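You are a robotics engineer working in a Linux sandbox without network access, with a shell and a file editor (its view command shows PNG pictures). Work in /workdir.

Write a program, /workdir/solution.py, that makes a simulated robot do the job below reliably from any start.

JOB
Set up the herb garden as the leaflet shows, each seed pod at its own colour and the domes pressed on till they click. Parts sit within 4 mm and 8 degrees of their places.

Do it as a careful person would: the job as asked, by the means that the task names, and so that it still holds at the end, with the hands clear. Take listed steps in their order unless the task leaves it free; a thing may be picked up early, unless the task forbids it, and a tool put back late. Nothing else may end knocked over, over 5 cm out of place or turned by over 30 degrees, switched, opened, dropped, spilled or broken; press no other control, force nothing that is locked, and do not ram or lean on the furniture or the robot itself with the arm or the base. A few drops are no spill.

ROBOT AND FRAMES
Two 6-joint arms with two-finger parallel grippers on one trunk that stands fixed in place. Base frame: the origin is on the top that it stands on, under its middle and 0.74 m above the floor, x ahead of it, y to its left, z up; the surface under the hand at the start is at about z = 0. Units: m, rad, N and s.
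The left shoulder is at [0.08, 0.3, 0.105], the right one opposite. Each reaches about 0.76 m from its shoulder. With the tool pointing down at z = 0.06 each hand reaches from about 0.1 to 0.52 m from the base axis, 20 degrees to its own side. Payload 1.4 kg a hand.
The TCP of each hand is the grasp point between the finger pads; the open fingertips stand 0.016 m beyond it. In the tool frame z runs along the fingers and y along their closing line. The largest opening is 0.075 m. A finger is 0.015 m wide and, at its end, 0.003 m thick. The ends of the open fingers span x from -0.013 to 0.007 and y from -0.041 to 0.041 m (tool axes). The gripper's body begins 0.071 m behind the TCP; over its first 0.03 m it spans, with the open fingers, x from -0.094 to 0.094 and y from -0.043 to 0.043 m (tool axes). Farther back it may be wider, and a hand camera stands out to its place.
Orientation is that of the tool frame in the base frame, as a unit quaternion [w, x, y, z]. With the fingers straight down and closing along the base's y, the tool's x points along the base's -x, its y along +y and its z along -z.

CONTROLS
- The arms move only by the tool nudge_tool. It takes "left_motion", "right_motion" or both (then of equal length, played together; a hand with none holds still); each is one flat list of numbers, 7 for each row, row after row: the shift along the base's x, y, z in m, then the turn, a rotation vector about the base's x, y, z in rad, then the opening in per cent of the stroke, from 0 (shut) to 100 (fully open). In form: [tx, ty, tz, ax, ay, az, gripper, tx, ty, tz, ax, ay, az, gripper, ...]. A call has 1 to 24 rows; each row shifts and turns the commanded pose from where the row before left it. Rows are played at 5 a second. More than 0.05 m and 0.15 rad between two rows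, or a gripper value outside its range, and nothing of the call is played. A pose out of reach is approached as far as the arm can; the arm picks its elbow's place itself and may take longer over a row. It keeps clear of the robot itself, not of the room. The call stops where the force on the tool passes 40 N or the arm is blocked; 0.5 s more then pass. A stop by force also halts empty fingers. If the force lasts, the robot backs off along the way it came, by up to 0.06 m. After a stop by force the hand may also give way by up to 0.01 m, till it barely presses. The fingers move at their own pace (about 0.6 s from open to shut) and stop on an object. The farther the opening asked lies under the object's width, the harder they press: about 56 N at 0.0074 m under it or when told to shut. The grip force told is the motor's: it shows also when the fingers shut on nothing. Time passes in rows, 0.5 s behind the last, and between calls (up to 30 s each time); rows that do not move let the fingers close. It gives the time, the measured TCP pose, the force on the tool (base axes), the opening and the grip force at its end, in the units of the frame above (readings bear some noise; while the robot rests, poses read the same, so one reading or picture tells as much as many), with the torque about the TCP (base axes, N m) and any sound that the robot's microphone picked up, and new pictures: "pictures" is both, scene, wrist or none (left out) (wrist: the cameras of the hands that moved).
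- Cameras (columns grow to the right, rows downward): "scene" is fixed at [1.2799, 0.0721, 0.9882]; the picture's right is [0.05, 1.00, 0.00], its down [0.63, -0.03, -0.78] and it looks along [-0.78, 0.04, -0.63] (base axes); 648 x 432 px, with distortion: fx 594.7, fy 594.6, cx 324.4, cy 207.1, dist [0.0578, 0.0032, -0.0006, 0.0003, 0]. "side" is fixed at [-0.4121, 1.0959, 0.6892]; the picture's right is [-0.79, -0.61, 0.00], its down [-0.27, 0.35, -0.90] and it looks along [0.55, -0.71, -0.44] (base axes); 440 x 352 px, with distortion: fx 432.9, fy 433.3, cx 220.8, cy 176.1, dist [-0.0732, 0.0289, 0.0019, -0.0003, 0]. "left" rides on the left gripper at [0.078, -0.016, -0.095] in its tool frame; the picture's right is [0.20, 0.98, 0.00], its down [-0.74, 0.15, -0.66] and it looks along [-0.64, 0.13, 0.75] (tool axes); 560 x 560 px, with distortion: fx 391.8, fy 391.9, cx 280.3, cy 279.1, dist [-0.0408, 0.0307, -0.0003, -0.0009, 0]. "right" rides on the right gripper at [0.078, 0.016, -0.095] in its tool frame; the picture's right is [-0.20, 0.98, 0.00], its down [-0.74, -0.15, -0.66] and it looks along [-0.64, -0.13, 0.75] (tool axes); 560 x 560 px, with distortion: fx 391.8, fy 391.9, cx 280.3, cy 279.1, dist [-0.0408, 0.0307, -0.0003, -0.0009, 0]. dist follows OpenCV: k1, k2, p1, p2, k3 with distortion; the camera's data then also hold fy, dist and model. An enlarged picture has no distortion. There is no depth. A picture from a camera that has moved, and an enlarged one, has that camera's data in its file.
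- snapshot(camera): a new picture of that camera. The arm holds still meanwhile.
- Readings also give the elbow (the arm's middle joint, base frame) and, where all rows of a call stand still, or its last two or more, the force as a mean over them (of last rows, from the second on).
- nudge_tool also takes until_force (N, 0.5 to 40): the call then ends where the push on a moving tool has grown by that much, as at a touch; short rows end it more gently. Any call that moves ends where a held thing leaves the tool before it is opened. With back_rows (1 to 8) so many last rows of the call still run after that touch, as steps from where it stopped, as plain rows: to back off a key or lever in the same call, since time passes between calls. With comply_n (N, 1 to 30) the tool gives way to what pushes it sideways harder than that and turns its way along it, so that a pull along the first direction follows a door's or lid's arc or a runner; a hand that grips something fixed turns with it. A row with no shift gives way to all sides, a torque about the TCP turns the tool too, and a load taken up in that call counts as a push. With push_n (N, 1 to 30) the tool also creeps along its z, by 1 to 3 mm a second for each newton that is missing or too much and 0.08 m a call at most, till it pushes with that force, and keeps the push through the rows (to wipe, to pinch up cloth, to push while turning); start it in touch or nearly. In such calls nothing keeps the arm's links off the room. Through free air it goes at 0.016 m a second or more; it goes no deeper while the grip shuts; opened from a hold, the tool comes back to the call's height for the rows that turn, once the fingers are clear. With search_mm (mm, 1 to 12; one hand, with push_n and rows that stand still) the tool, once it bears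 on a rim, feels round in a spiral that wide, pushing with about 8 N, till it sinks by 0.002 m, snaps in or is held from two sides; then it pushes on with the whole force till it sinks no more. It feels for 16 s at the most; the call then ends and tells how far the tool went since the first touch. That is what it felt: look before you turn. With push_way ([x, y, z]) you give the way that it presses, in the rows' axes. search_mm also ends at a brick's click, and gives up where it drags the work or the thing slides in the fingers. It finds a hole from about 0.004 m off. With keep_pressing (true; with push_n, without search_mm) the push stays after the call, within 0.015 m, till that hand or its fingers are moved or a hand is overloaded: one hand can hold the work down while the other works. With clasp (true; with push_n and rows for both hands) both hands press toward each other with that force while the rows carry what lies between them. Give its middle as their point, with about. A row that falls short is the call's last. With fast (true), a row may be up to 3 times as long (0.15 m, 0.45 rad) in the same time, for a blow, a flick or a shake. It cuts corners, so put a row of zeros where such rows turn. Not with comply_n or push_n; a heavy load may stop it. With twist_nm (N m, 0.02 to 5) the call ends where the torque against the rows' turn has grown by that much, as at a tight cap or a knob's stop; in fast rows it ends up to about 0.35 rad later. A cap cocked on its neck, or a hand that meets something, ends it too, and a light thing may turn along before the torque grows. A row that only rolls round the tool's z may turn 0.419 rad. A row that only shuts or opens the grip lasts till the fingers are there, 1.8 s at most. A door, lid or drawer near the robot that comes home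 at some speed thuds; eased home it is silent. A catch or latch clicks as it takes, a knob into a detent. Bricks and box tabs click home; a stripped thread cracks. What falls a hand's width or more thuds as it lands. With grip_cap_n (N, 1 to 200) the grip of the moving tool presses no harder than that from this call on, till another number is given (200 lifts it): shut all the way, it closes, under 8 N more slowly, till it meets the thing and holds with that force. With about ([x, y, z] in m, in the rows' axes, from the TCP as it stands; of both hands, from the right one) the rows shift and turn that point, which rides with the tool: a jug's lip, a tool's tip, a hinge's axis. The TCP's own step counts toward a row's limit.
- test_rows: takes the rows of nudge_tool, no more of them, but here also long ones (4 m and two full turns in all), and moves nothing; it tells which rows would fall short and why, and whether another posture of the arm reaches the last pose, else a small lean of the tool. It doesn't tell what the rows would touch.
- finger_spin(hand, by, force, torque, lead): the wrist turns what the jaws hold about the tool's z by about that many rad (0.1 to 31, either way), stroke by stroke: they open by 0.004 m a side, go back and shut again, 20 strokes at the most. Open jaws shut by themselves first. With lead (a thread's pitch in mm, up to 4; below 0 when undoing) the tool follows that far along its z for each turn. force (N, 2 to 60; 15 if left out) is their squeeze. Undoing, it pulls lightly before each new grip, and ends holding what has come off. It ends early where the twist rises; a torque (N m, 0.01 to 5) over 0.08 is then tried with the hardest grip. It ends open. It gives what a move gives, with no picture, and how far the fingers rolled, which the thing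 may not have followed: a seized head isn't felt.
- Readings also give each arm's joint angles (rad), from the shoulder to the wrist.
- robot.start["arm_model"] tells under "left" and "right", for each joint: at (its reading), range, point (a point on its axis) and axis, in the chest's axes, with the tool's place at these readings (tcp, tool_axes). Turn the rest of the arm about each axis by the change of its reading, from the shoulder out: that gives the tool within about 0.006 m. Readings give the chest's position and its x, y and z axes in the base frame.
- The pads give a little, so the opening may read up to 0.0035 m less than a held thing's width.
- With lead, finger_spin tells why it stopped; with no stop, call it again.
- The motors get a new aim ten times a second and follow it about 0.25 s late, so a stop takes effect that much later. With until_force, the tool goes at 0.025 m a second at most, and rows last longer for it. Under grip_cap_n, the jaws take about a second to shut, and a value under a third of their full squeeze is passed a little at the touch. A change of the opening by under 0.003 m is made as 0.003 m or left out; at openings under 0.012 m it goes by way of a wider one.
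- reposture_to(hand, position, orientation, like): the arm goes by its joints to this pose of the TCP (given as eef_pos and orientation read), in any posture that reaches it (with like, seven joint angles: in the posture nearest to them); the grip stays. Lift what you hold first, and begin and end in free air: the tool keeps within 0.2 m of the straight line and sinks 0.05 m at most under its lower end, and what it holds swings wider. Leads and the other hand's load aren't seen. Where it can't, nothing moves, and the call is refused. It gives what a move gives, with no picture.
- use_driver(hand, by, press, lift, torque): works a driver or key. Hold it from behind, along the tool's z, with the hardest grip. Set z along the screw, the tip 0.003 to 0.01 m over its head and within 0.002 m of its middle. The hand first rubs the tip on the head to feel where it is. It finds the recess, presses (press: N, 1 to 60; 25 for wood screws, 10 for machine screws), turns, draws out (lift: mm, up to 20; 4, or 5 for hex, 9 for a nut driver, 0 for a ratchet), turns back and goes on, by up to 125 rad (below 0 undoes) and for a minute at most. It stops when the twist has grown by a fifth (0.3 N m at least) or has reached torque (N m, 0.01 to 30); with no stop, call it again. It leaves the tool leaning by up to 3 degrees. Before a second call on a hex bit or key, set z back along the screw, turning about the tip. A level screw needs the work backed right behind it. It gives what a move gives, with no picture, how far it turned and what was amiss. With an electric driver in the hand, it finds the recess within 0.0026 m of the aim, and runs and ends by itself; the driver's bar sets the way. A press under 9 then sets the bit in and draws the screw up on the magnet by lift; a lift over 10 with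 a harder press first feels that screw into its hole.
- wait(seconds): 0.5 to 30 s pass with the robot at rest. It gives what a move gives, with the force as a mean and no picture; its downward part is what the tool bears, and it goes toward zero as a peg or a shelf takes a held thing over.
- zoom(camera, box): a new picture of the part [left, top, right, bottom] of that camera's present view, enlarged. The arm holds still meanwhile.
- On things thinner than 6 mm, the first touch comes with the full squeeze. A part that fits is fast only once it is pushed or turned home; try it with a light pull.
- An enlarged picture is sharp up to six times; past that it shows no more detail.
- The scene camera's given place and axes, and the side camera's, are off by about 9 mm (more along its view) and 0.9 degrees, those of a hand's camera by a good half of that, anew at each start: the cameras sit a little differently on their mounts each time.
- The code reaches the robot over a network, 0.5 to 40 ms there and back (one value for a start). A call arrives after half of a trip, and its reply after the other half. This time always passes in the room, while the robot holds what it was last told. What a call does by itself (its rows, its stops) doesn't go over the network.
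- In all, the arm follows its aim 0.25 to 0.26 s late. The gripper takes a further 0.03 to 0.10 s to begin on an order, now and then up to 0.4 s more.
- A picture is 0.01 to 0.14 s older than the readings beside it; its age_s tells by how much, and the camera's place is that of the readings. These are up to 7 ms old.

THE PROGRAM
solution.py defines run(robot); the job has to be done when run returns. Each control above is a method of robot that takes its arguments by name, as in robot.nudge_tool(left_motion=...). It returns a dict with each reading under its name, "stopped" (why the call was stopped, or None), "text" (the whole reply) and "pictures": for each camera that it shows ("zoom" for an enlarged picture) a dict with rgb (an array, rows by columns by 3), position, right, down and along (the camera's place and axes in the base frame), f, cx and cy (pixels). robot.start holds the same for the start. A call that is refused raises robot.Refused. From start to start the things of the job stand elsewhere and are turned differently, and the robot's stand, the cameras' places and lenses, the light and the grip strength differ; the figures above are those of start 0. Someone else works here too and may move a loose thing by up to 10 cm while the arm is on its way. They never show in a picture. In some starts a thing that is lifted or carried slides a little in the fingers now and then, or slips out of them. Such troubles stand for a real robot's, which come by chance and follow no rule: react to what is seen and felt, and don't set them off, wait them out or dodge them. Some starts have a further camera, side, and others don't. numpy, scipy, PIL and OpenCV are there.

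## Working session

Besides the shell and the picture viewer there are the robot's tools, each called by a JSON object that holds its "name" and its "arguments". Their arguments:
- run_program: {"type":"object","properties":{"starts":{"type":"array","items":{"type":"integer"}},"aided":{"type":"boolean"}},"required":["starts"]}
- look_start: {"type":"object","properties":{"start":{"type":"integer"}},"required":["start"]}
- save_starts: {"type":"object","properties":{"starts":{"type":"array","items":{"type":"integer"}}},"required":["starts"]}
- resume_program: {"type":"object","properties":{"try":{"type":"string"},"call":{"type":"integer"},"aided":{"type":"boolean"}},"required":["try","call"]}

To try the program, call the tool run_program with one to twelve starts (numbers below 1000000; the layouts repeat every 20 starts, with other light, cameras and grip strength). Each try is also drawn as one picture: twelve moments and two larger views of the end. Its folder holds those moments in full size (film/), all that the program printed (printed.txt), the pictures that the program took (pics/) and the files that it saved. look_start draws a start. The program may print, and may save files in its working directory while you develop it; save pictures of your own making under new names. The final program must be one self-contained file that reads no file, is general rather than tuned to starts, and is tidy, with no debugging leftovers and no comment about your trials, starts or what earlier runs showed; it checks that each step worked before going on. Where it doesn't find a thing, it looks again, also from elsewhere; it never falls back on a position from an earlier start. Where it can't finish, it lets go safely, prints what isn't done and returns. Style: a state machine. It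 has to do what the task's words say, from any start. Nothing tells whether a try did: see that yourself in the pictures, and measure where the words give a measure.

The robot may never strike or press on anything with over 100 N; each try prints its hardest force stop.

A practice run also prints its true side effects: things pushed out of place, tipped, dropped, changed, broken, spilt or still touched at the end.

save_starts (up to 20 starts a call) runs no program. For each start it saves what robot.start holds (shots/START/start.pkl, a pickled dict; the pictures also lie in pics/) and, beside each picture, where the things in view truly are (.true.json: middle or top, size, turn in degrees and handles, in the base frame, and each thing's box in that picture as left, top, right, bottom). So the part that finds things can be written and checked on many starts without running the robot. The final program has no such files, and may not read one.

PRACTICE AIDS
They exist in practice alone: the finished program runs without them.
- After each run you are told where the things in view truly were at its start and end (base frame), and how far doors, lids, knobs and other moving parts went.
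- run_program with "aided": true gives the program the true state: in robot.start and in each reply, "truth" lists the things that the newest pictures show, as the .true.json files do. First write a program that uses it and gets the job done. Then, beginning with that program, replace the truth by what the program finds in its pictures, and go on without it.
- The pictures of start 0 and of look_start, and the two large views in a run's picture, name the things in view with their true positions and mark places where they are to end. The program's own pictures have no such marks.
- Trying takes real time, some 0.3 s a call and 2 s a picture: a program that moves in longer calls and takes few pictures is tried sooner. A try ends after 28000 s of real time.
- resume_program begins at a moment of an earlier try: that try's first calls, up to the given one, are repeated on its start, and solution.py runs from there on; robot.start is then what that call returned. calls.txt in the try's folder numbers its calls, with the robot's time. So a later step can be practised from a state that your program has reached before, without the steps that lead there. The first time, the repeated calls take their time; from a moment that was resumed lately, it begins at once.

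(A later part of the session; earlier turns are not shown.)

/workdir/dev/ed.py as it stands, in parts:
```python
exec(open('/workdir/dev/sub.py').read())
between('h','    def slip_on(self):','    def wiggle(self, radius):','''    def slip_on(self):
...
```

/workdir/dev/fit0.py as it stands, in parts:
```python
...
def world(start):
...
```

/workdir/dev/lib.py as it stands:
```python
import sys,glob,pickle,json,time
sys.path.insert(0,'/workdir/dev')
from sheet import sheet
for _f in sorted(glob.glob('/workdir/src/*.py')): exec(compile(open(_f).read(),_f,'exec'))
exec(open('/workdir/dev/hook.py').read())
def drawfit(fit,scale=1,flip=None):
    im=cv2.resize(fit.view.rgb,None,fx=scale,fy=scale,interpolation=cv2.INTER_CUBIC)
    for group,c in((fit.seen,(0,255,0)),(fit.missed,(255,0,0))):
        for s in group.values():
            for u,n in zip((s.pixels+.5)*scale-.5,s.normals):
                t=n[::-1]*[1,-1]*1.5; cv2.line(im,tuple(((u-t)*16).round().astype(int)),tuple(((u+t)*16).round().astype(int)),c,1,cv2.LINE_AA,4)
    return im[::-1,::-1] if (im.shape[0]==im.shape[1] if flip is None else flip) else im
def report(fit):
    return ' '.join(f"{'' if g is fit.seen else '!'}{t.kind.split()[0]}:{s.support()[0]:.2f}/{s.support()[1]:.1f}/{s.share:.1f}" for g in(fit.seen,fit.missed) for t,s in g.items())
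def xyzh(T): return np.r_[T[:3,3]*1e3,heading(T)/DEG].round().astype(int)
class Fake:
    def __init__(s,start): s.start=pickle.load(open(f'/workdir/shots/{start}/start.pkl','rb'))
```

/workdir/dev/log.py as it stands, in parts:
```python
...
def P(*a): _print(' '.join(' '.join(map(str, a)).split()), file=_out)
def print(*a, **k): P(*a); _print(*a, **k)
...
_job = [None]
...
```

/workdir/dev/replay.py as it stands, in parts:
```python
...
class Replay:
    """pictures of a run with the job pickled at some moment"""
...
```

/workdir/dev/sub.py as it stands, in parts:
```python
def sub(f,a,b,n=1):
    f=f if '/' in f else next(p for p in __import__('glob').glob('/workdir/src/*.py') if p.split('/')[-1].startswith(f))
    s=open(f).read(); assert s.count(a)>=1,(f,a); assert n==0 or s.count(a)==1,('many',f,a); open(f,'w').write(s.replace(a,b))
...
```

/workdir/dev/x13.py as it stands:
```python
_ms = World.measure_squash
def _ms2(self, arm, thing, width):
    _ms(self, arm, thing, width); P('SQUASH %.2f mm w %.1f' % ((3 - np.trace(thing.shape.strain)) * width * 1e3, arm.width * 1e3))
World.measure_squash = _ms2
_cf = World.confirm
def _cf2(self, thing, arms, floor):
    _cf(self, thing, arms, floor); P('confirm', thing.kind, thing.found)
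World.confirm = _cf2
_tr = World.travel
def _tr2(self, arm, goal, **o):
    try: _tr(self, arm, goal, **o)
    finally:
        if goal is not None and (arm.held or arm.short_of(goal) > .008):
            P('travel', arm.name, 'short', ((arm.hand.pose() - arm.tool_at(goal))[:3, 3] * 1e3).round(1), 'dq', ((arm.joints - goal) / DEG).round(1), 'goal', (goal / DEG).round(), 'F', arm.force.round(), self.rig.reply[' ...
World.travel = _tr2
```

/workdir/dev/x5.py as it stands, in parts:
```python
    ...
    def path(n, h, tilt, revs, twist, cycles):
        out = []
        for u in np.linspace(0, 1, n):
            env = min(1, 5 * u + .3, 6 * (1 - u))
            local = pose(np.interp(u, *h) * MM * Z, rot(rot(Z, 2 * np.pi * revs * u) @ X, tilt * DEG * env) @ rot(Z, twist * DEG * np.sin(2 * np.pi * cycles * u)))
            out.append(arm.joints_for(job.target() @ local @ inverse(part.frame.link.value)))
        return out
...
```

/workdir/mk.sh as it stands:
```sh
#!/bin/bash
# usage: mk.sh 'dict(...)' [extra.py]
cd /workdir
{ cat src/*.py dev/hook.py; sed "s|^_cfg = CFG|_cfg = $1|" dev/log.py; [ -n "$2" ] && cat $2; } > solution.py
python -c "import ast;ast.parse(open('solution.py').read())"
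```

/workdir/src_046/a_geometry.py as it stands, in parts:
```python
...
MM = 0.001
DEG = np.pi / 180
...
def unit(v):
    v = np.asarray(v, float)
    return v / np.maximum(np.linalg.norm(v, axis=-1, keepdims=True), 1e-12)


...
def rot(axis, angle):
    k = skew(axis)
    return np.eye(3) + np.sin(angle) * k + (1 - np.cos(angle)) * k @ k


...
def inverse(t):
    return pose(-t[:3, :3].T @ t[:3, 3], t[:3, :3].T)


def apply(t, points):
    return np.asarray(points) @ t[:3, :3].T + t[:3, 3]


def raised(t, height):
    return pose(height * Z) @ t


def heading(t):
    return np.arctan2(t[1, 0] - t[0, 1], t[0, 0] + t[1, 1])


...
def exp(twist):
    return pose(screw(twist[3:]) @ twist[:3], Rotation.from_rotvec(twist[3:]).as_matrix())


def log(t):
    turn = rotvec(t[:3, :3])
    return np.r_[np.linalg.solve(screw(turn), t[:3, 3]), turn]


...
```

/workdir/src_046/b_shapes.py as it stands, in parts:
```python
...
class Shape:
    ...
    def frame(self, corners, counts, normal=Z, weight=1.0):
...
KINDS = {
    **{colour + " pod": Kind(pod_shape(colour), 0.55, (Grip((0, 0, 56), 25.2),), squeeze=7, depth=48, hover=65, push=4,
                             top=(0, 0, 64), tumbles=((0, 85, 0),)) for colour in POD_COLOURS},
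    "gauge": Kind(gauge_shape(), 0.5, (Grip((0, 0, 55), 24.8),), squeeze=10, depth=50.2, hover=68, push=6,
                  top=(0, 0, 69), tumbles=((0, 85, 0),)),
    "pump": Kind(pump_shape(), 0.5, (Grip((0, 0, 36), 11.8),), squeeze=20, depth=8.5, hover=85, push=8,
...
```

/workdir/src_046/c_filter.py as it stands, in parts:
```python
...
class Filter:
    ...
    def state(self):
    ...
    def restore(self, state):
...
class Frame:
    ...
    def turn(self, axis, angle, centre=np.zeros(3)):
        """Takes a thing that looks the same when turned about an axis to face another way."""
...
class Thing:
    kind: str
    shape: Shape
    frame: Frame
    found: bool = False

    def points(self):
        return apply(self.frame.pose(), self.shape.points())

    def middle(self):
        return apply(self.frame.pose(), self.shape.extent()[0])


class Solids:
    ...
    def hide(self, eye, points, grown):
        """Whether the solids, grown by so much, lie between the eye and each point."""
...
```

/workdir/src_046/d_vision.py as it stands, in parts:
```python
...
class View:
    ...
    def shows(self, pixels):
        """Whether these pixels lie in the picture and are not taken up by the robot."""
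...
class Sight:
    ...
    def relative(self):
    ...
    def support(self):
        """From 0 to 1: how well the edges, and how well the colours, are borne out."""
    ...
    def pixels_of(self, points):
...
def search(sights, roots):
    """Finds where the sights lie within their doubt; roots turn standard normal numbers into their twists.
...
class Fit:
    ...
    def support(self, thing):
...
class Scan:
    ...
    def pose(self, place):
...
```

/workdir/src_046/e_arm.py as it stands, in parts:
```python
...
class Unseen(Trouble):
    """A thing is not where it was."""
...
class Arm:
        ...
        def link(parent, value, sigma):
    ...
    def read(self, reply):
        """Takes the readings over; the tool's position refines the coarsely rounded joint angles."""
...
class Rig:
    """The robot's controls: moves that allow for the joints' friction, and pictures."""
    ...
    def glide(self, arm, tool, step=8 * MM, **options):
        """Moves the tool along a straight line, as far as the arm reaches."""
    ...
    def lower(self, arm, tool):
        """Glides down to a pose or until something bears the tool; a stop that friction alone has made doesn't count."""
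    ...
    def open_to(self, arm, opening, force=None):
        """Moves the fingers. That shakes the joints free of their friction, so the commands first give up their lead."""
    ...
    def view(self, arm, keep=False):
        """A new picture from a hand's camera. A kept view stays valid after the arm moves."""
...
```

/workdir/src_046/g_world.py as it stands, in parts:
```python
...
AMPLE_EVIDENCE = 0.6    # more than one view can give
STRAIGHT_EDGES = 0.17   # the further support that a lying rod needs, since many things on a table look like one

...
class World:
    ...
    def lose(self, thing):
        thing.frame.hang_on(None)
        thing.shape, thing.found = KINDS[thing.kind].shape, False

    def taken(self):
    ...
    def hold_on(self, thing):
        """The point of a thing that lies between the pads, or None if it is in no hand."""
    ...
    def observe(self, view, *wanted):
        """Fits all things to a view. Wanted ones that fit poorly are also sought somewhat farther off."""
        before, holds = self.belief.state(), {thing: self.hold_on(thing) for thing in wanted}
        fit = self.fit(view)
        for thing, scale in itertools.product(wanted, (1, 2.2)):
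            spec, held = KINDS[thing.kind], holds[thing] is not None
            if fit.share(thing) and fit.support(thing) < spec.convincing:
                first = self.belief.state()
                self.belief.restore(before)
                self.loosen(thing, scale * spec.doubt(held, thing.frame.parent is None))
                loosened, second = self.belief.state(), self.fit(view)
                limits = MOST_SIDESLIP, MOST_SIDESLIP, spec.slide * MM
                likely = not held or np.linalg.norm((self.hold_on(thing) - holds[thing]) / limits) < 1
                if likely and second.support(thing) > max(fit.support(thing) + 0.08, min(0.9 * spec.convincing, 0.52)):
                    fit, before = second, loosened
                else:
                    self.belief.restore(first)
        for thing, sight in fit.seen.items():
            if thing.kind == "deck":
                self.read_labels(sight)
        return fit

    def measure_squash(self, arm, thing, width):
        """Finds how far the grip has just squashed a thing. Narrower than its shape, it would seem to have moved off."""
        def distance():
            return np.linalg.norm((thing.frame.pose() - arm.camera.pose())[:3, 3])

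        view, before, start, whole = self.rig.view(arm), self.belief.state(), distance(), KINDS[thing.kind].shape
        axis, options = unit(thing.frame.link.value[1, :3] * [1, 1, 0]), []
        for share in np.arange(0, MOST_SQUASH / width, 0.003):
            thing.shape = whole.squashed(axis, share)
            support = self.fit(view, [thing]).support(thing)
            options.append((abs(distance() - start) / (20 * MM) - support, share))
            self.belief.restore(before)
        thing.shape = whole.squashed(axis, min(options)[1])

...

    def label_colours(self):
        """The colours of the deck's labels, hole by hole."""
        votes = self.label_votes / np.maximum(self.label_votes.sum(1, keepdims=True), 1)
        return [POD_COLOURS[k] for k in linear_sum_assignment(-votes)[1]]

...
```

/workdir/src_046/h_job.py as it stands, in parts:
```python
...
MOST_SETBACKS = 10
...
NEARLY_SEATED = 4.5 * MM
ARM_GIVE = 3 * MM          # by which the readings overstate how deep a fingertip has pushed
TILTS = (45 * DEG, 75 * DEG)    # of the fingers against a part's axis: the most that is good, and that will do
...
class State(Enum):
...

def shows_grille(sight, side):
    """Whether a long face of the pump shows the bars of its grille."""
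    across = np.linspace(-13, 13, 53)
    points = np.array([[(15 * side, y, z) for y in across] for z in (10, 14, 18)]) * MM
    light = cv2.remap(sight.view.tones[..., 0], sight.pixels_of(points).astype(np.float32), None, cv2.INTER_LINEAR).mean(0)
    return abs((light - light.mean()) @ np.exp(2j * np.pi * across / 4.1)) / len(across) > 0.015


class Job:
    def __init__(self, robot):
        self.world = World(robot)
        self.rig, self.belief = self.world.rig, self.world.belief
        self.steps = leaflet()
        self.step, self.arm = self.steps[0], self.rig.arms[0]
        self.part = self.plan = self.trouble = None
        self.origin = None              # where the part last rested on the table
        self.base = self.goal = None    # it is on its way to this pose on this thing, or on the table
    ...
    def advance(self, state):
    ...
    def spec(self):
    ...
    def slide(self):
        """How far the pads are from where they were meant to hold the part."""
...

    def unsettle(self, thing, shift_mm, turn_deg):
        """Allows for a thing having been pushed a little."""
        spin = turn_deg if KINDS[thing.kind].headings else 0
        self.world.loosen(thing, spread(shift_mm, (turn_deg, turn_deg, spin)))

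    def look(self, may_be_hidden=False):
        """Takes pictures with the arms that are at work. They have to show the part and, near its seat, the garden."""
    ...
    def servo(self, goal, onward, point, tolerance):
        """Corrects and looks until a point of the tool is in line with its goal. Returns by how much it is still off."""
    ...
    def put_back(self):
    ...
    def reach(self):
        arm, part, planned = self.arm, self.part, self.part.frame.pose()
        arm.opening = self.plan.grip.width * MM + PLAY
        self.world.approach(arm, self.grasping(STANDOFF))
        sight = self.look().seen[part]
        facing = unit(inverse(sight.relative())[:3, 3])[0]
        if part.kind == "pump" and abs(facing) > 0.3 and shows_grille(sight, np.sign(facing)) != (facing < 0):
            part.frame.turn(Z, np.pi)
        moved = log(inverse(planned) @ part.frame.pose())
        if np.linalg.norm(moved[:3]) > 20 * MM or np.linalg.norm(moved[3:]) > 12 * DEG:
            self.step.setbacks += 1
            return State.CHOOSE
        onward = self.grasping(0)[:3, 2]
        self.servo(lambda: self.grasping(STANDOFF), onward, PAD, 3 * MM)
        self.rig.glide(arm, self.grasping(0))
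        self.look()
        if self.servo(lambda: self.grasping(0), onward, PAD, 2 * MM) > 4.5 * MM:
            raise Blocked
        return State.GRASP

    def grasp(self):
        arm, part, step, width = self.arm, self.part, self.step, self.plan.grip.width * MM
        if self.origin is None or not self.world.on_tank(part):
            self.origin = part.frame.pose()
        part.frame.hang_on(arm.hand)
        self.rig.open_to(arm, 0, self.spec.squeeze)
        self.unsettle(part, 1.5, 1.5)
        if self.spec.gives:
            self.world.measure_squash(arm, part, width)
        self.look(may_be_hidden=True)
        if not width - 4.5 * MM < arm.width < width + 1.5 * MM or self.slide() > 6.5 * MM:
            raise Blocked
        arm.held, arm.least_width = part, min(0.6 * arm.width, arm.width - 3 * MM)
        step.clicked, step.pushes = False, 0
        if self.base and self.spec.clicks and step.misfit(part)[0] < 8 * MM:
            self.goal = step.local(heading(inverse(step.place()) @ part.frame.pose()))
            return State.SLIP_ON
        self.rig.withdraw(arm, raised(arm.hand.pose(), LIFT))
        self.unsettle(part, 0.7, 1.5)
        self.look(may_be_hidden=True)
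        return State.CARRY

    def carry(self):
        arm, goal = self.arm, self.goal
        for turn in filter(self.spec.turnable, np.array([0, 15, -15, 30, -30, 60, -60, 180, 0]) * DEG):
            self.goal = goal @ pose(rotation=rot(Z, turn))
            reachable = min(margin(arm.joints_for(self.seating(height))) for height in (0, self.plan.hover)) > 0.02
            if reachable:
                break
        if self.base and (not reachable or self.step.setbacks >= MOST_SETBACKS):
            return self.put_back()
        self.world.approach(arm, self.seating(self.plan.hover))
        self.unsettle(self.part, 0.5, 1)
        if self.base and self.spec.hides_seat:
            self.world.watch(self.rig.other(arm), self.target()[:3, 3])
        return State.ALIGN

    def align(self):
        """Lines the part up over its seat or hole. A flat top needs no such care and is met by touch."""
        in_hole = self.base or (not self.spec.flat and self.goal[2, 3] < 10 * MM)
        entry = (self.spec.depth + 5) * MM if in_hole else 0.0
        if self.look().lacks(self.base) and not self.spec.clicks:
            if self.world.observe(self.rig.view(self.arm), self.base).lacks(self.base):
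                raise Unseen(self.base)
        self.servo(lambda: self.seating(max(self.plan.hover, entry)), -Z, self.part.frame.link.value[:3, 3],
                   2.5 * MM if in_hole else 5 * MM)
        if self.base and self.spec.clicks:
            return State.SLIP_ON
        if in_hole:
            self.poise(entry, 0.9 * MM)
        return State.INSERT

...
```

View /workdir/fit_326.png

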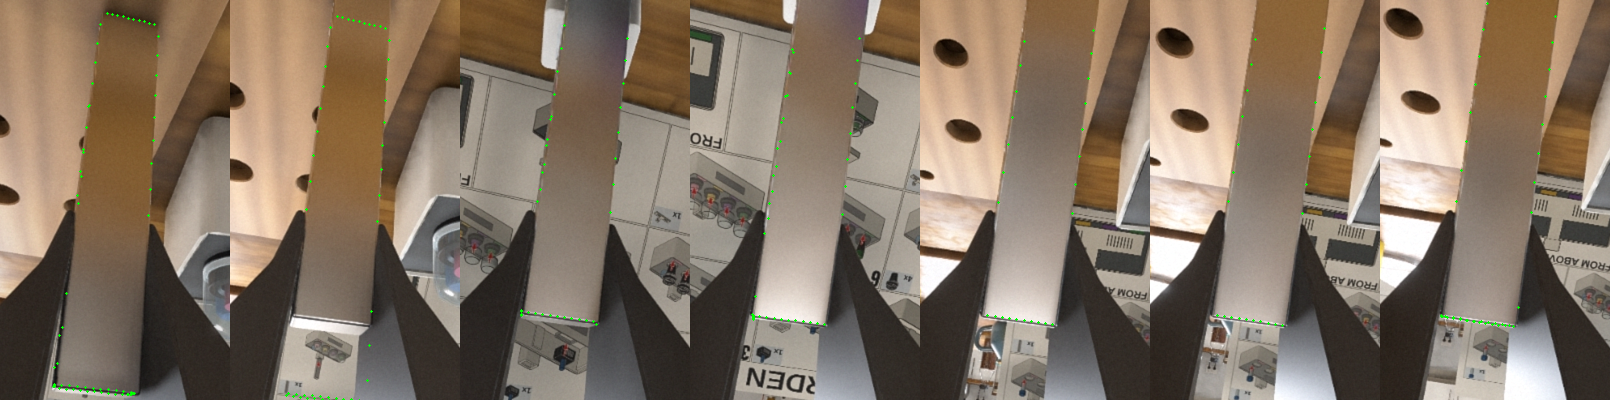

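```bash
cd /workdir && sed -n 330,380p src/d_vision.py | cut -c1-190; cat dev/sub.py; python - <<'E'
exec(open('/workdir/dev/sub.py').read())
sub('c',"    found: bool = False\n","    found: bool = False\n    front_seen: bool = False    # for a thing whose outline is the same from the front and from the back\n")
sub('g',"        thing.shape, thing.found = KINDS[thing.kind].shape, False\n","        thing.shape, thing.found, thing.front_seen = KINDS[thing.kind].shape, False, False\n")
sub('g','''        before, holds = self.belief.state(), {thing: self.hold_on(thing) for thing in wanted}
        fit = self.fit(view)
''','''        for thing in wanted:
            if KINDS[thing.kind].rod and self.hold_on(thing) is not None:
                self.measure_slide(view, thing)
        before, holds = self.belief.state(), {thing: self.hold_on(thing) for thing in wanted}
        fit = self.fit(view)
''')
sub('g','''    def measure_squash(self, arm, thing, width):
''','''    def measure_slide(self, view, thing):
        """Finds how far a rod has slid down in the fingers. Its long edges fit at any length, so each one is tried."""
        before, start, options = self.belief.state(), thing.frame.link.value, []
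        for length in np.arange(0, KINDS[thing.kind].slide, 3) * MM:
            thing.frame.link.value = start @ pose(-length * Z)
            options.append((self.fit(view, [thing]).support(thing) - 0.1 * bool(length), length))
            self.belief.restore(before)
            if options[0][0] > ENDS_IN_PLACE:
                return
        thing.frame.link.value = start @ pose(-max(options)[1] * Z)

    def measure_squash(self, arm, thing, width):
''')
sub('g','''    def label_colours(self):
''','''    def read_grille(self, sight):
        """Turns the pump's frame round if the grille is not on the long face that was taken for its front. Returns whether it did.

        A hidden face tells nothing, and bars once seen count for more than a face that shows none."""
        pump, eye, across = sight.thing, inverse(sight.relative())[:3, 3], np.linspace(-13, 13, 53)
        points = np.array([[(15 * np.sign(eye[0]), y, z) for y in across] for z in (10, 14, 18)]) * MM
        hidden = self.taken().hide(apply(pump.frame.pose(), eye), apply(pump.frame.pose(), points.reshape(-1, 3)), -0.7 * MM)
        pixels = sight.pixels_of(points).astype(np.float32)
        if abs(unit(eye)[0]) < 0.3 or hidden.mean() > 0.2 or not sight.view.shows(pixels).all():
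            return False
        light = cv2.remap(sight.view.tones[..., 0], pixels, None, cv2.INTER_LINEAR).mean(0)
        barred = abs((light - light.mean()) @ np.exp(2j * np.pi * across / GRILLE_PITCH)) / len(across) > 0.015
        mistaken = barred != (eye[0] < 0) and (barred or not pump.front_seen)
        pump.front_seen |= barred
        if mistaken:
            pump.frame.turn(Z, np.pi)
        return mistaken

    def label_colours(self):
''')
sub('g',"STRAIGHT_EDGES = 0.17 ","ENDS_IN_PLACE = 0.75    # more support than a rod's long edges alone can give\nGRILLE_PITCH = 4.1      # in millimetres\nSTRAIGHT_EDGES = 0.17 ")
s=open('/workdir/src/h_job.py').read()
a=s.index('def shows_grille'); b=s.index('class Job:')
open('/workdir/src/h_job.py','w').write(s[:a]+s[b:])
sub('h','''        sight = self.look().seen[part]
        facing = unit(inverse(sight.relative())[:3, 3])[0]
        if part.kind == "pump" and abs(facing) > 0.3 and shows_grille(sight, np.sign(facing)) != (facing < 0):
            part.frame.turn(Z, np.pi)
''','''        self.turned_about(self.look())
''')
sub('h','''        self.unsettle(part, 0.7, 1.5)
        self.look(may_be_hidden=True)
        return State.CARRY
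''','''        self.unsettle(part, 0.7, 1.5)
        if self.turned_about(self.look(may_be_hidden=True)):
            self.origin = self.origin @ pose(rotation=rot(Z, np.pi))
            return self.put_back()
        return State.CARRY
''')
sub('h','''    def unsettle(self, thing, shift_mm, turn_deg):
''','''    def held_badly(self):
        """Whether a rod on its way to its seat has slid so far that its lower end can't be watched."""
        return self.base and self.spec.rod and self.slide() > MOST_SLIDE

    def turned_about(self, fit):
        """Whether a look has shown that the part faces the other way than was believed."""
        return self.part.kind == "pump" and self.part in fit.seen and self.world.read_grille(fit.seen[self.part])

    def unsettle(self, thing, shift_mm, turn_deg):
''')
sub('h',"        if self.base and (not reachable or self.step.setbacks >= MOST_SETBACKS):\n","        if self.base and (not reachable or self.held_badly() or self.step.setbacks >= MOST_SETBACKS):\n")
sub('h','''                raise Unseen(self.base)
        self.servo(''','''                raise Unseen(self.base)
        if self.held_badly():
            return self.put_back()
        self.servo(''')
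sub('h','''            return self.put_back()
        return State.FIND

    def finish''','''            return self.put_back()
        if arm.held and isinstance(trouble, Blocked):
            self.unsettle(part, 1.5, 3)
            self.world.observe(self.rig.view(arm), part)
        return State.FIND

    def finish''')
sub('h',"ARM_GIVE = 3 * MM ","MOST_SLIDE = 10 * MM\nARM_GIVE = 3 * MM ")
E
diff -r src_046 src | grep -c '^[<>]'; python dev/t22.py | grep -E ' (725|801|814) '
```

```text
        """From 0 to 1 for each place. Every colour of the shape has to be there, and so has its outline."""
        if len(places) > 4000:
            parts = np.array_split(places, len(places) // 4000 + 1)
            return np.concatenate([self.score(part, shape, blur, edges) for part in parts])
        view, turns = self.view, Rotation.from_rotvec(places[:, 3:] * Z).as_matrix()
        axes = (turns @ self.rest[:3, :3]).transpose(0, 2, 1) @ self.camera[:3, :3]
        offsets = apply(inverse(self.camera), places[:, :3] + turns @ self.rest[:3, 3])[:, None]
        eyes = -(offsets @ axes.transpose(0, 2, 1))[:, 0]
        blur *= view.focal[0] / np.median(np.linalg.norm(eyes - self.middle, axis=1))
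        layers = colour_layers(shape)
        groups = (layers[:, None] == np.unique(layers)).astype(float)
        pixels = view.project(shape.spots[:, :3] @ axes + offsets)
        shown = shape.facing(eyes) & view.shows(pixels)
        tint = (((view.evidence(layers, pixels, blur / 2) * shown) @ groups + 0.3) / (shown @ groups + 1)).prod(1)
        if not edges:
            return tint
        points, tangents, weights = shape.outline(eyes)
        seen, tangents = points @ axes + offsets, tangents @ axes
        tangents = tangents[..., :2] * seen[..., 2:] - seen[..., :2] * tangents[..., 2:]
        pixels = view.project(seen)
        shown = weights * view.shows(pixels) / np.maximum(weights.sum(1, keepdims=True), 1e-9)
        outline = (view.evidence(direction_layers(tangents), pixels, blur) * shown).sum(1) / (shown.sum(1) + 0.3)
        return outline * tint ** (0.5 / max(groups.shape[1], 1))

    def places(self, low, high, taken):
        """A grid of the places between two corners that lie in the picture, neither in nor behind the taken solids."""
        heights = np.unique(low[2] + (high[2] - low[2]) * np.array([0.2, 0.8]))
        grid = np.stack(np.meshgrid(*(np.arange(low[k], high[k], self.step) for k in (0, 1)), heights), -1).reshape(-1, 3)
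        lift = Z * apply(self.rest, self.middle)[2]
        seen = apply(inverse(self.camera), grid + lift)
        grid = grid[(seen[:, 2] > 0.05) & self.view.inside(self.view.project(seen))]
        if self.radius < 0.1:
            grid = grid[~taken.hide(self.camera[:3, 3], grid + lift, 2 * MM)]
        turns = np.arange(0, self.headings, min(1.3 * self.step / self.swing, 30 * DEG)) if self.headings else np.zeros(1)
        return np.column_stack([np.repeat(grid, len(turns), 0), np.tile(turns - self.headings / 2, len(grid))])

    def best(self, low, high, taken, count):
        """The most likely poses between two corners, with their scores."""
        places, step, seeds = self.places(low, high, taken), self.step, []
        if not len(places):
            return []
        rough = self.score(places, self.shape.thinned(20), step, edges=not len(self.shape.spots))
        places = places[np.argsort(-rough)[:2500]]
        places = places[np.argsort(-self.score(places, self.shape.thinned(70), 0.6 * step))]
        while len(places) and len(seeds) < count:
            seeds.append(places[0])
            places = places[np.linalg.norm((places - places[0]) * [1, 1, 0, self.swing], axis=1) > 3.5 * step]
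        return [self.polish(seed, low[2], high[2]) for seed in seeds]

    def polish(self, place, lowest, highest):
        best, score = place[None], 0.0
def sub(f,a,b,n=1):
    f=f if '/' in f else next(p for p in __import__('glob').glob('/workdir/src/*.py') if p.split('/')[-1].startswith(f))
    s=open(f).read(); assert s.count(a)>=1,(f,a); assert n==0 or s.count(a)==1,('many',f,a); open(f,'w').write(s.replace(a,b))
def between(f,a,b,new):
    f=f if '/' in f else next(p for p in __import__('glob').glob('/workdir/src/*.py') if p.split('/')[-1].startswith(f))
    s=open(f).read(); i=s.index(a); j=s.index(b,i+1) if b else len(s); open(f,'w').write(s[:i]+new+s[j:])
70
0 725 0.88/0.56 pad [ -0.7  -0.3 116.7] turn [ 0.4  0.7 -0.2] bottom [ -0.    0.6 -19.4]
0 801 0.61/0.60 pad [ -0.5  -0.5 118.6] turn [1.8 2.9 0.7] bottom [ -5.    3.7 -21.1]
0 814 0.69/0.52 pad [  1.1   0.2 118.7] turn [ 2.4 10.1  1.2] bottom [-21.3   4.  -19.3]
1 725 0.87/0.54 pad [ -1.    0.  116.8] turn [ 0.1  0.7 -0.2] bottom [ -0.    0.2 -19.4]
1 801 0.65/0.66 pad [ -0.5  -0.2 118.6] turn [1.4 3.1 0.1] bottom [ -5.6   3.1 -21. ]
1 814 0.77/0.52 pad [  0.6   0.2 118.7] turn [ 1.5 11.9  1.1] bottom [-24.7   2.7 -18.6]
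2 725 0.89/0.65 pad [  0.4   0.1 116.2] turn [ 0.4 -0.2 -0.2] bottom [  0.3   0.5 -18.8]
2 801 0.63/0.59 pad [  0.3  -0.2 119.2] turn [1.7 2.2 0.5] bottom [ -4.4   3.6 -21.6]
2 814 0.79/0.54 pad [  1.7   0.  118.7] turn [ 1.9 10.1  2.7] bottom [-22.2   3.1 -19.1]
3 725 0.88/0.61 pad [  0.6   0.2 116.2] turn [ 0.2 -0.1 -0.4] bottom [  0.2   0.3 -18.7]
3 801 0.73/0.65 pad [  0.6  -0.  118.7] turn [1.4 3.5 0.4] bottom [ -7.1   3.  -21. ]
3 814 0.81/0.54 pad [  1.8   0.  118.7] turn [ 1.7 10.3  2.5] bottom [-22.4   3.  -19. ]
4 725 0.89/0.54 pad [ -0.7  -0.5 116.7] turn [ 0.2  0.7 -0.4] bottom [ -0.    0.4 -19.4]
4 801 0.69/0.61 pad [ -0.7  -0.6 118.7] turn [ 1.5  3.4 -0.5] bottom [ -5.5   3.4 -21.2]
4 814 0.90/0.56 pad [  2.   -0.3 119.6] turn [ 1.5 14.6  3.1] bottom [-31.4   2.  -17.9]
5 725 0.88/0.62 pad [  0.6   0.2 116.2] turn [ 0.2 -0.1 -0.4] bottom [  0.3   0.3 -18.8]
5 801 0.56/0.66 pad [  1.7   0.4 117.2] turn [ 2.2  0.  -0.1] bottom [ -1.1   4.1 -19.8]
5 814 0.90/0.52 pad [  2.9   0.  119.6] turn [ 1.  13.8  1.9] bottom [-30.7   1.6 -18. ]
```

```bash
cd /workdir && nproc && cat > dev/t23.py <<'E'
exec(open('/workdir/dev/replay.py').read())
import re,os
run,kind=sys.argv[1],sys.argv[2]
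class Tape(Replay):
    def snapshot(s,camera):
        s.n=next(k for k in sorted(s.rep) if k>s.n and s.rep[k][0]=='snapshot')
        if camera not in s.rep[s.n][1]['pictures']: raise StopIteration
        r=s.rep[max(k for k in s.rep if k<s.n and s.rep[k][0]!='snapshot')][1]
        for a in s.job.rig.arms: a.read(r)
        return Replay.snapshot(s,camera)
    def nudge_tool(s,**k):
        if s.rep[s.n+1][0]!='snapshot': s.n+=1
        return s.rep[max(k for k in s.rep if k<=s.n and s.rep[k][0]!='snapshot')][1]
log_=open(f'/workdir/runs/{run}/log.txt').read().split('\n')
out=[]
_rg=World.read_grille
def rg(self,sight):
    pump,eye,across=sight.thing,inverse(sight.relative())[:3,3],np.linspace(-13,13,53)
    points=np.array([[(15*np.sign(eye[0]),y,z) for y in across] for z in (10,14,18)])*MM
    hidden=self.taken().hide(apply(pump.frame.pose(),eye),apply(pump.frame.pose(),points.reshape(-1,3)),-0.7*MM)
    pixels=sight.pixels_of(points).astype(np.float32); light=cv2.remap(sight.view.tones[...,0],pixels,None,cv2.INTER_LINEAR).mean(0)
    amp=abs((light-light.mean())@np.exp(2j*np.pi*across/4.1))/len(across)
    r=_rg(self,sight); out.append('[f%.2f hid%.2f sh%d amp%.3f %s]'%(unit(eye)[0],hidden.mean(),sight.view.shows(pixels).all(),amp,'FLIP' if r else '')); return r
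World.read_grille=rg
_ms=World.measure_slide
def ms(self,view,thing):
    a=thing.frame.link.value.copy(); t=time.time(); _ms(self,view,thing); d=np.linalg.norm((thing.frame.link.value-a)[:3,3])*1e3
    out.append('%s%s'%('%.0f'%d if d>.1 else '.','*' if time.time()-t>.5 else ''))
World.measure_slide=ms
starts=[int(re.search(r'n=(\d+)',log_[i-2]).group(1)) for i,l in enumerate(log_) if l.startswith('REACH') and l.rstrip().endswith(kind) and log_[i-2].startswith('CHOOSE')]
for n in starts:
    if not os.path.exists(f'/workdir/runs/{run}/j{n:04d}_CHOOSE.pkl'): continue
    T=Tape(run,f'j{n:04d}_CHOOSE.pkl'); job=T.job; state=State.CHOOSE
    try:
        for k in range(14):
            state=job.advance(state); out.append(state.name[:3].lower()+('' if job.base or state is not State.CARRY else '0'))
            if state in (State.CHOOSE,State.RECOVER,State.RELEASE) or (kind=='pump' and state is State.CARRY): break
    except (StopIteration,KeyError,RuntimeError) as e: out.append('END')
    out.append('|')
print(run,' '.join(out))
E
ls -d runs/0{39,40,49}_start* | xargs -n1 basename > /tmp/runs.txt; export OMP_NUM_THREADS=1; cat /tmp/runs.txt | timeout 560 xargs -P 4 -I{} python dev/t23.py {} pump 2>&1 | cut -c1-420 | sort
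```

```text
2
039_start161 rea [f-0.75 hid0.00 sh1 amp0.092 ] gra [f-0.81 hid0.00 sh1 amp0.118 ] car |
039_start163 rea [f-0.79 hid0.03 sh1 amp0.079 ] gra [f-0.83 hid0.00 sh1 amp0.134 ] car |
039_start167 rea [f-0.73 hid0.00 sh1 amp0.083 ] gra [f-0.79 hid0.00 sh1 amp0.119 ] car |
039_start169 rea [f-0.72 hid0.00 sh1 amp0.097 ] gra [f-0.78 hid0.00 sh1 amp0.127 ] car |
039_start172 rea [f-0.71 hid0.00 sh1 amp0.084 ] gra [f-0.79 hid0.00 sh1 amp0.120 ] car |
039_start178 rea [f-0.74 hid0.00 sh1 amp0.114 ] gra [f-0.78 hid0.00 sh1 amp0.144 ] car |
040_start200 rea [f-0.76 hid0.00 sh1 amp0.109 ] gra [f-0.81 hid0.00 sh1 amp0.132 ] car |
040_start206 rea [f-0.74 hid0.00 sh1 amp0.093 ] gra [f-0.79 hid0.00 sh1 amp0.124 ] car |
040_start210 rea [f-0.75 hid0.00 sh1 amp0.098 ] gra [f-0.81 hid0.00 sh1 amp0.131 ] car |
040_start215 rea [f-0.75 hid0.00 sh1 amp0.085 ] gra [f-0.80 hid0.00 sh1 amp0.118 ] car |
040_start217 rea [f-0.80 hid0.16 sh1 amp0.045 ] gra [f-0.84 hid0.00 sh1 amp0.119 ] car |
040_start219 rea [f-0.77 hid0.00 sh1 amp0.090 ] gra [f-0.81 hid0.00 sh1 amp0.130 ] car |
049_start326 rea [f-0.72 hid0.00 sh1 amp0.099 ] gra [f-0.77 hid0.00 sh1 amp0.135 ] car |
049_start336 rea [f-0.76 hid0.00 sh1 amp0.099 ] gra [f-0.82 hid0.00 sh1 amp0.137 ] car |
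049_start337 rea rec | rea [f0.53 hid0.00 sh1 amp0.041 FLIP] cho | rea [f-0.69 hid0.50 sh1 amp0.009 ] END | rea [f0.54 hid0.00 sh1 amp0.047 FLIP] cho | rea [f-0.79 hid0.97 sh1 amp0.014 ] END | rea [f0.55 hid0.00 sh1 amp0.047 FLIP] cho | rea [f-0.69 hid0.66 sh1 amp0.002 ] END | rea [f0.54 hid0.00 sh1 amp0.047 FLIP] cho | rea [f-0.70 hid0.75 sh1 amp0.007 ] END | rea [f0.54 hid0.00 sh1 amp0.047 FLIP] cho |
049_start338 rea rec | rea [f-0.77 hid0.82 sh1 amp0.019 ] gra [f-0.80 hid0.00 sh1 amp0.126 ] car |
049_start339 rea [f-0.80 hid0.19 sh1 amp0.031 ] gra [f-0.83 hid0.00 sh1 amp0.113 ] car |
```

```bash
cd /workdir && export OMP_NUM_THREADS=1; cat /tmp/runs.txt | timeout 570 xargs -P 4 -I{} python dev/t23.py {} post 2>&1 | cut -c1-300 | sort
```

```text
039_start161 rea rec | rea rec |
039_start163 rea rec | rea rec |
039_start167 rea rec | rea rec |
039_start169 rea rec | rea rec |
039_start172 rea rec | rea rec |
039_start178 rea rec | rea rec |
040_start200 rea rec | rea rec |
040_start206 rea rec | rea rec |
040_start210 rea rec | rea rec |
040_start215 rea rec | rea END | rea rec |
040_start217 rea rec | rea rec |
040_start219 rea rec | rea rec |
049_start326 rea gra . . car0 ali . ins rel | rea gra . . car ali . . . ins . . rel |
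049_start336 rea gra . . car0 ali . ins rel | rea gra . . car ali . . .* ins . . . rel |
049_start337 
049_start338 rea gra . . car0 ali . ins rel | rea gra . . car ali . . . . ins . . rel |
049_start339 rea gra .* . car0 ali . . ins rel | rea gra . . car ali . . . ins . . rel |
```

```bash
cd /workdir && cat dev/x13.py > dev/x14.py && cat >> dev/x14.py <<'E'
_flags = dict(slid=0, flipped=False, blind=False)
_wd = Rig.withdraw
def _wd2(self, arm, tool):
    j = _job[0]
    if sys._getframe(1).f_code.co_name == 'grasp' and arm.held and arm.held.kind == 'post' and j.base and not _flags['slid']:
        _flags['slid'] = 1; P('INJECT slide')
        self.open_to(arm, arm.width + 6 * MM); self.glide(arm, raised(arm.hand.pose(), 19 * MM)); self.open_to(arm, 0, 25)
    _wd(self, arm, tool)
Rig.withdraw = _wd2
_sv = Job.survey
def _sv2(self):
    r = _sv(self)
    if heading(self.world.tank.frame.pose()) > 5 * DEG:
        next(t for t in self.world.things if t.kind == 'pump').frame.turn(Z, np.pi); _flags['blind'] = True; P('INJECT flip')
    return r
Job.survey = _sv2
_rg = World.read_grille
def _rg2(self, sight):
    if _flags['blind'] and self.hold_on(sight.thing) is None: return False
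    _flags['blind'] = False
    r = _rg(self, sight); P('grille flip', r, 'front seen', sight.thing.front_seen); return r
World.read_grille = _rg2
E
./mk.sh "dict(draw=1,save=(),only=('tank','pump','post'))" dev/x14.py
```

```text
(no output)
```

{"name": "run_program", "arguments": {"starts": [337,338,326,305]}}

```text
start 337: the program ran to its end; ended at 494 s after 227 calls; force stops 0; side effects: none; picture: runs/050_start337/film.png
truly, at the start (base frame, m): herb garden tank middle [0.361, 0.162, 0.053], turned -88.0 degrees; water pump middle [0.463, -0.06, 0.043], turned -90.0 degrees; growing deck middle [0.325, 0.398, 0.03], turned -1.0 degrees; water gauge middle [0.463, -0.15, 0.039], turned -90.0 degrees; net pot middle [0.385, -0.042, 0.033], turned -90.0 degrees; basil seed pod middle [0.309, -0.166, 0.036], turned -90.0 degrees; net pot middle [0.385, -0.104, 0.033], turned -90.0 degrees; thyme seed pod middle [0.309, -0.042, 0.036], turned -90.0 degrees; net pot middle [0.385, -0.166, 0.033], turned -90.0 degrees; dill seed pod middle [0.309, -0.228, 0.036], turned -90.0 degrees; net pot middle [0.385, -0.228, 0.033], turned -90.0 degrees; chive seed pod middle [0.309, -0.104, 0.036], turned -90.0 degrees; lamp post middle [0.463, -0.228, 0.077], turned -90.0 degrees; grow lamp middle [0.328, 0.533, 0.033], turned 179.0 degrees; pod dome middle [0.235, -0.042, 0.037], turned -90.0 degrees; pod dome middle [0.235, -0.104, 0.037], turned -90.0 degrees
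truly, at the end (base frame, m): herb garden tank middle [0.361, 0.162, 0.053], turned -88.0 degrees; water pump middle [0.372, 0.226, 0.036], turned -88.0 degrees; growing deck middle [0.325, 0.398, 0.03], turned -1.0 degrees; water gauge middle [0.463, -0.15, 0.039], turned -90.0 degrees; net pot middle [0.385, -0.042, 0.033], turned -90.0 degrees; basil seed pod middle [0.309, -0.166, 0.036], turned -90.0 degrees; net pot middle [0.385, -0.104, 0.033], turned -90.0 degrees; thyme seed pod middle [0.309, -0.042, 0.036], turned -90.0 degrees; net pot middle [0.385, -0.166, 0.033], turned -90.0 degrees; dill seed pod middle [0.309, -0.228, 0.036], turned -90.0 degrees; net pot middle [0.385, -0.228, 0.033], turned -90.0 degrees; chive seed pod middle [0.309, -0.104, 0.036], turned -90.0 degrees; lamp post middle [0.253, 0.507, 0.037], turned 179.0 degrees; grow lamp middle [0.329, 0.533, 0.033], turned 179.0 degrees; pod dome middle [0.235, -0.042, 0.037], turned -90.0 degrees; pod dome middle [0.235, -0.104, 0.037], turned -90.0 degrees
Not done: post

start 338: the program ran to its end; ended at 330 s after 181 calls; force stops 0; side effects: none; picture: runs/050_start338/film.png
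truly, at the start (base frame, m): herb garden tank middle [0.365, 0.159, 0.053], turned -96.0 degrees; water pump middle [0.463, -0.06, 0.043], turned -90.0 degrees; growing deck middle [0.323, 0.409, 0.03], turned -3.0 degrees; water gauge middle [0.463, -0.15, 0.039], turned -90.0 degrees; net pot middle [0.385, -0.042, 0.033], turned -90.0 degrees; basil seed pod middle [0.309, -0.166, 0.036], turned -90.0 degrees; net pot middle [0.385, -0.104, 0.033], turned -90.0 degrees; thyme seed pod middle [0.309, -0.042, 0.036], turned -90.0 degrees; net pot middle [0.385, -0.166, 0.033], turned -90.0 degrees; dill seed pod middle [0.309, -0.228, 0.036], turned -90.0 degrees; net pot middle [0.385, -0.228, 0.033], turned -90.0 degrees; chive seed pod middle [0.309, -0.104, 0.036], turned -90.0 degrees; lamp post middle [0.463, -0.228, 0.077], turned -90.0 degrees; grow lamp middle [0.33, 0.543, 0.033], turned 177.0 degrees; pod dome middle [0.235, -0.042, 0.037], turned -90.0 degrees; pod dome middle [0.235, -0.104, 0.037], turned -90.0 degrees
truly, at the end (base frame, m): herb garden tank middle [0.365, 0.159, 0.053], turned -96.0 degrees; water pump middle [0.385, 0.221, 0.036], turned -96.0 degrees; growing deck middle [0.323, 0.409, 0.03], turned -3.0 degrees; water gauge middle [0.463, -0.15, 0.039], turned -90.0 degrees; net pot middle [0.385, -0.042, 0.033], turned -90.0 degrees; basil seed pod middle [0.309, -0.166, 0.036], turned -90.0 degrees; net pot middle [0.385, -0.104, 0.033], turned -90.0 degrees; thyme seed pod middle [0.309, -0.042, 0.036], turned -90.0 degrees; net pot middle [0.385, -0.166, 0.033], turned -90.0 degrees; dill seed pod middle [0.309, -0.228, 0.036], turned -90.0 degrees; net pot middle [0.385, -0.228, 0.033], turned -90.0 degrees; chive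 seed pod middle [0.309, -0.104, 0.036], turned -90.0 degrees; lamp post middle [0.422, 0.153, 0.138], turned -96.0 degrees; grow lamp middle [0.33, 0.543, 0.033], turned 177.0 degrees; pod dome middle [0.235, -0.042, 0.037], turned -90.0 degrees; pod dome middle [0.235, -0.104, 0.037], turned -90.0 degrees
The herb garden is set up.

start 326: the program ran to its end; ended at 479 s after 276 calls; force stops 0; side effects: none; picture: runs/050_start326/film.png
truly, at the start (base frame, m): herb garden tank middle [0.335, 0.153, 0.053], turned -83.0 degrees; water pump middle [0.463, -0.06, 0.043], turned -90.0 degrees; growing deck middle [0.335, 0.379, 0.03], turned 1.0 degrees; water gauge middle [0.463, -0.15, 0.039], turned -90.0 degrees; net pot middle [0.385, -0.042, 0.033], turned -90.0 degrees; basil seed pod middle [0.309, -0.166, 0.036], turned -90.0 degrees; net pot middle [0.385, -0.104, 0.033], turned -90.0 degrees; thyme seed pod middle [0.309, -0.042, 0.036], turned -90.0 degrees; net pot middle [0.385, -0.166, 0.033], turned -90.0 degrees; dill seed pod middle [0.309, -0.228, 0.036], turned -90.0 degrees; net pot middle [0.385, -0.228, 0.033], turned -90.0 degrees; chive seed pod middle [0.309, -0.104, 0.036], turned -90.0 degrees; lamp post middle [0.463, -0.228, 0.077], turned -90.0 degrees; grow lamp middle [0.332, 0.513, 0.033], turned -179.0 degrees; pod dome middle [0.235, -0.042, 0.037], turned -90.0 degrees; pod dome middle [0.235, -0.104, 0.037], turned -90.0 degrees
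truly, at the end (base frame, m): herb garden tank middle [0.335, 0.153, 0.053], turned -83.0 degrees; water pump middle [0.341, 0.218, 0.036], turned -83.0 degrees; growing deck middle [0.335, 0.379, 0.03], turned 1.0 degrees; water gauge middle [0.463, -0.15, 0.039], turned -90.0 degrees; net pot middle [0.385, -0.042, 0.033], turned -90.0 degrees; basil seed pod middle [0.309, -0.166, 0.036], turned -90.0 degrees; net pot middle [0.385, -0.104, 0.033], turned -90.0 degrees; thyme seed pod middle [0.309, -0.042, 0.036], turned -90.0 degrees; net pot middle [0.385, -0.166, 0.033], turned -90.0 degrees; dill seed pod middle [0.309, -0.228, 0.036], turned -90.0 degrees; net pot middle [0.385, -0.228, 0.033], turned -90.0 degrees; chive seed pod middle [0.309, -0.104, 0.036], turned -90.0 degrees; lamp post middle [0.393, 0.16, 0.138], turned -83.0 degrees; grow lamp middle [0.332, 0.513, 0.033], turned -179.0 degrees; pod dome middle [0.235, -0.042, 0.037], turned -90.0 degrees; pod dome middle [0.235, -0.104, 0.037], turned -90.0 degrees
The herb garden is set up.

start 305: the program ran to its end; ended at 532 s after 261 calls; force stops 0; side effects: none; picture: runs/050_start305/film.png
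truly, at the start (base frame, m): herb garden tank middle [0.32, 0.162, 0.053], turned -82.0 degrees; water pump middle [0.463, -0.06, 0.043], turned -90.0 degrees; growing deck middle [0.335, 0.398, 0.03], turned 3.0 degrees; water gauge middle [0.463, -0.15, 0.039], turned -90.0 degrees; net pot middle [0.385, -0.042, 0.033], turned -90.0 degrees; basil seed pod middle [0.309, -0.166, 0.036], turned -90.0 degrees; net pot middle [0.385, -0.104, 0.033], turned -90.0 degrees; thyme seed pod middle [0.309, -0.042, 0.036], turned -90.0 degrees; net pot middle [0.385, -0.166, 0.033], turned -90.0 degrees; dill seed pod middle [0.309, -0.228, 0.036], turned -90.0 degrees; net pot middle [0.385, -0.228, 0.033], turned -90.0 degrees; chive seed pod middle [0.309, -0.104, 0.036], turned -90.0 degrees; lamp post middle [0.463, -0.228, 0.077], turned -90.0 degrees; grow lamp middle [0.327, 0.532, 0.033], turned -177.0 degrees; pod dome middle [0.235, -0.042, 0.037], turned -90.0 degrees; pod dome middle [0.235, -0.104, 0.037], turned -90.0 degrees
truly, at the end (base frame, m): herb garden tank middle [0.32, 0.162, 0.053], turned -82.0 degrees; water pump middle [0.324, 0.228, 0.036], turned -81.0 degrees; growing deck middle [0.335, 0.398, 0.03], turned 3.0 degrees; water gauge middle [0.463, -0.15, 0.039], turned -90.0 degrees; net pot middle [0.385, -0.042, 0.033], turned -90.0 degrees; basil seed pod middle [0.309, -0.166, 0.036], turned -90.0 degrees; net pot middle [0.385, -0.104, 0.033], turned -90.0 degrees; thyme seed pod middle [0.309, -0.042, 0.036], turned -90.0 degrees; net pot middle [0.385, -0.166, 0.033], turned -90.0 degrees; dill seed pod middle [0.309, -0.228, 0.036], turned -90.0 degrees; net pot middle [0.385, -0.228, 0.033], turned -90.0 degrees; chive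 seed pod middle [0.309, -0.104, 0.036], turned -90.0 degrees; lamp post middle [0.462, -0.058, 0.089], turned -87.0 degrees; grow lamp middle [0.327, 0.532, 0.033], turned -177.0 degrees; pod dome middle [0.235, -0.042, 0.037], turned -90.0 degrees; pod dome middle [0.235, -0.104, 0.037], turned -90.0 degrees
Not done: post
```

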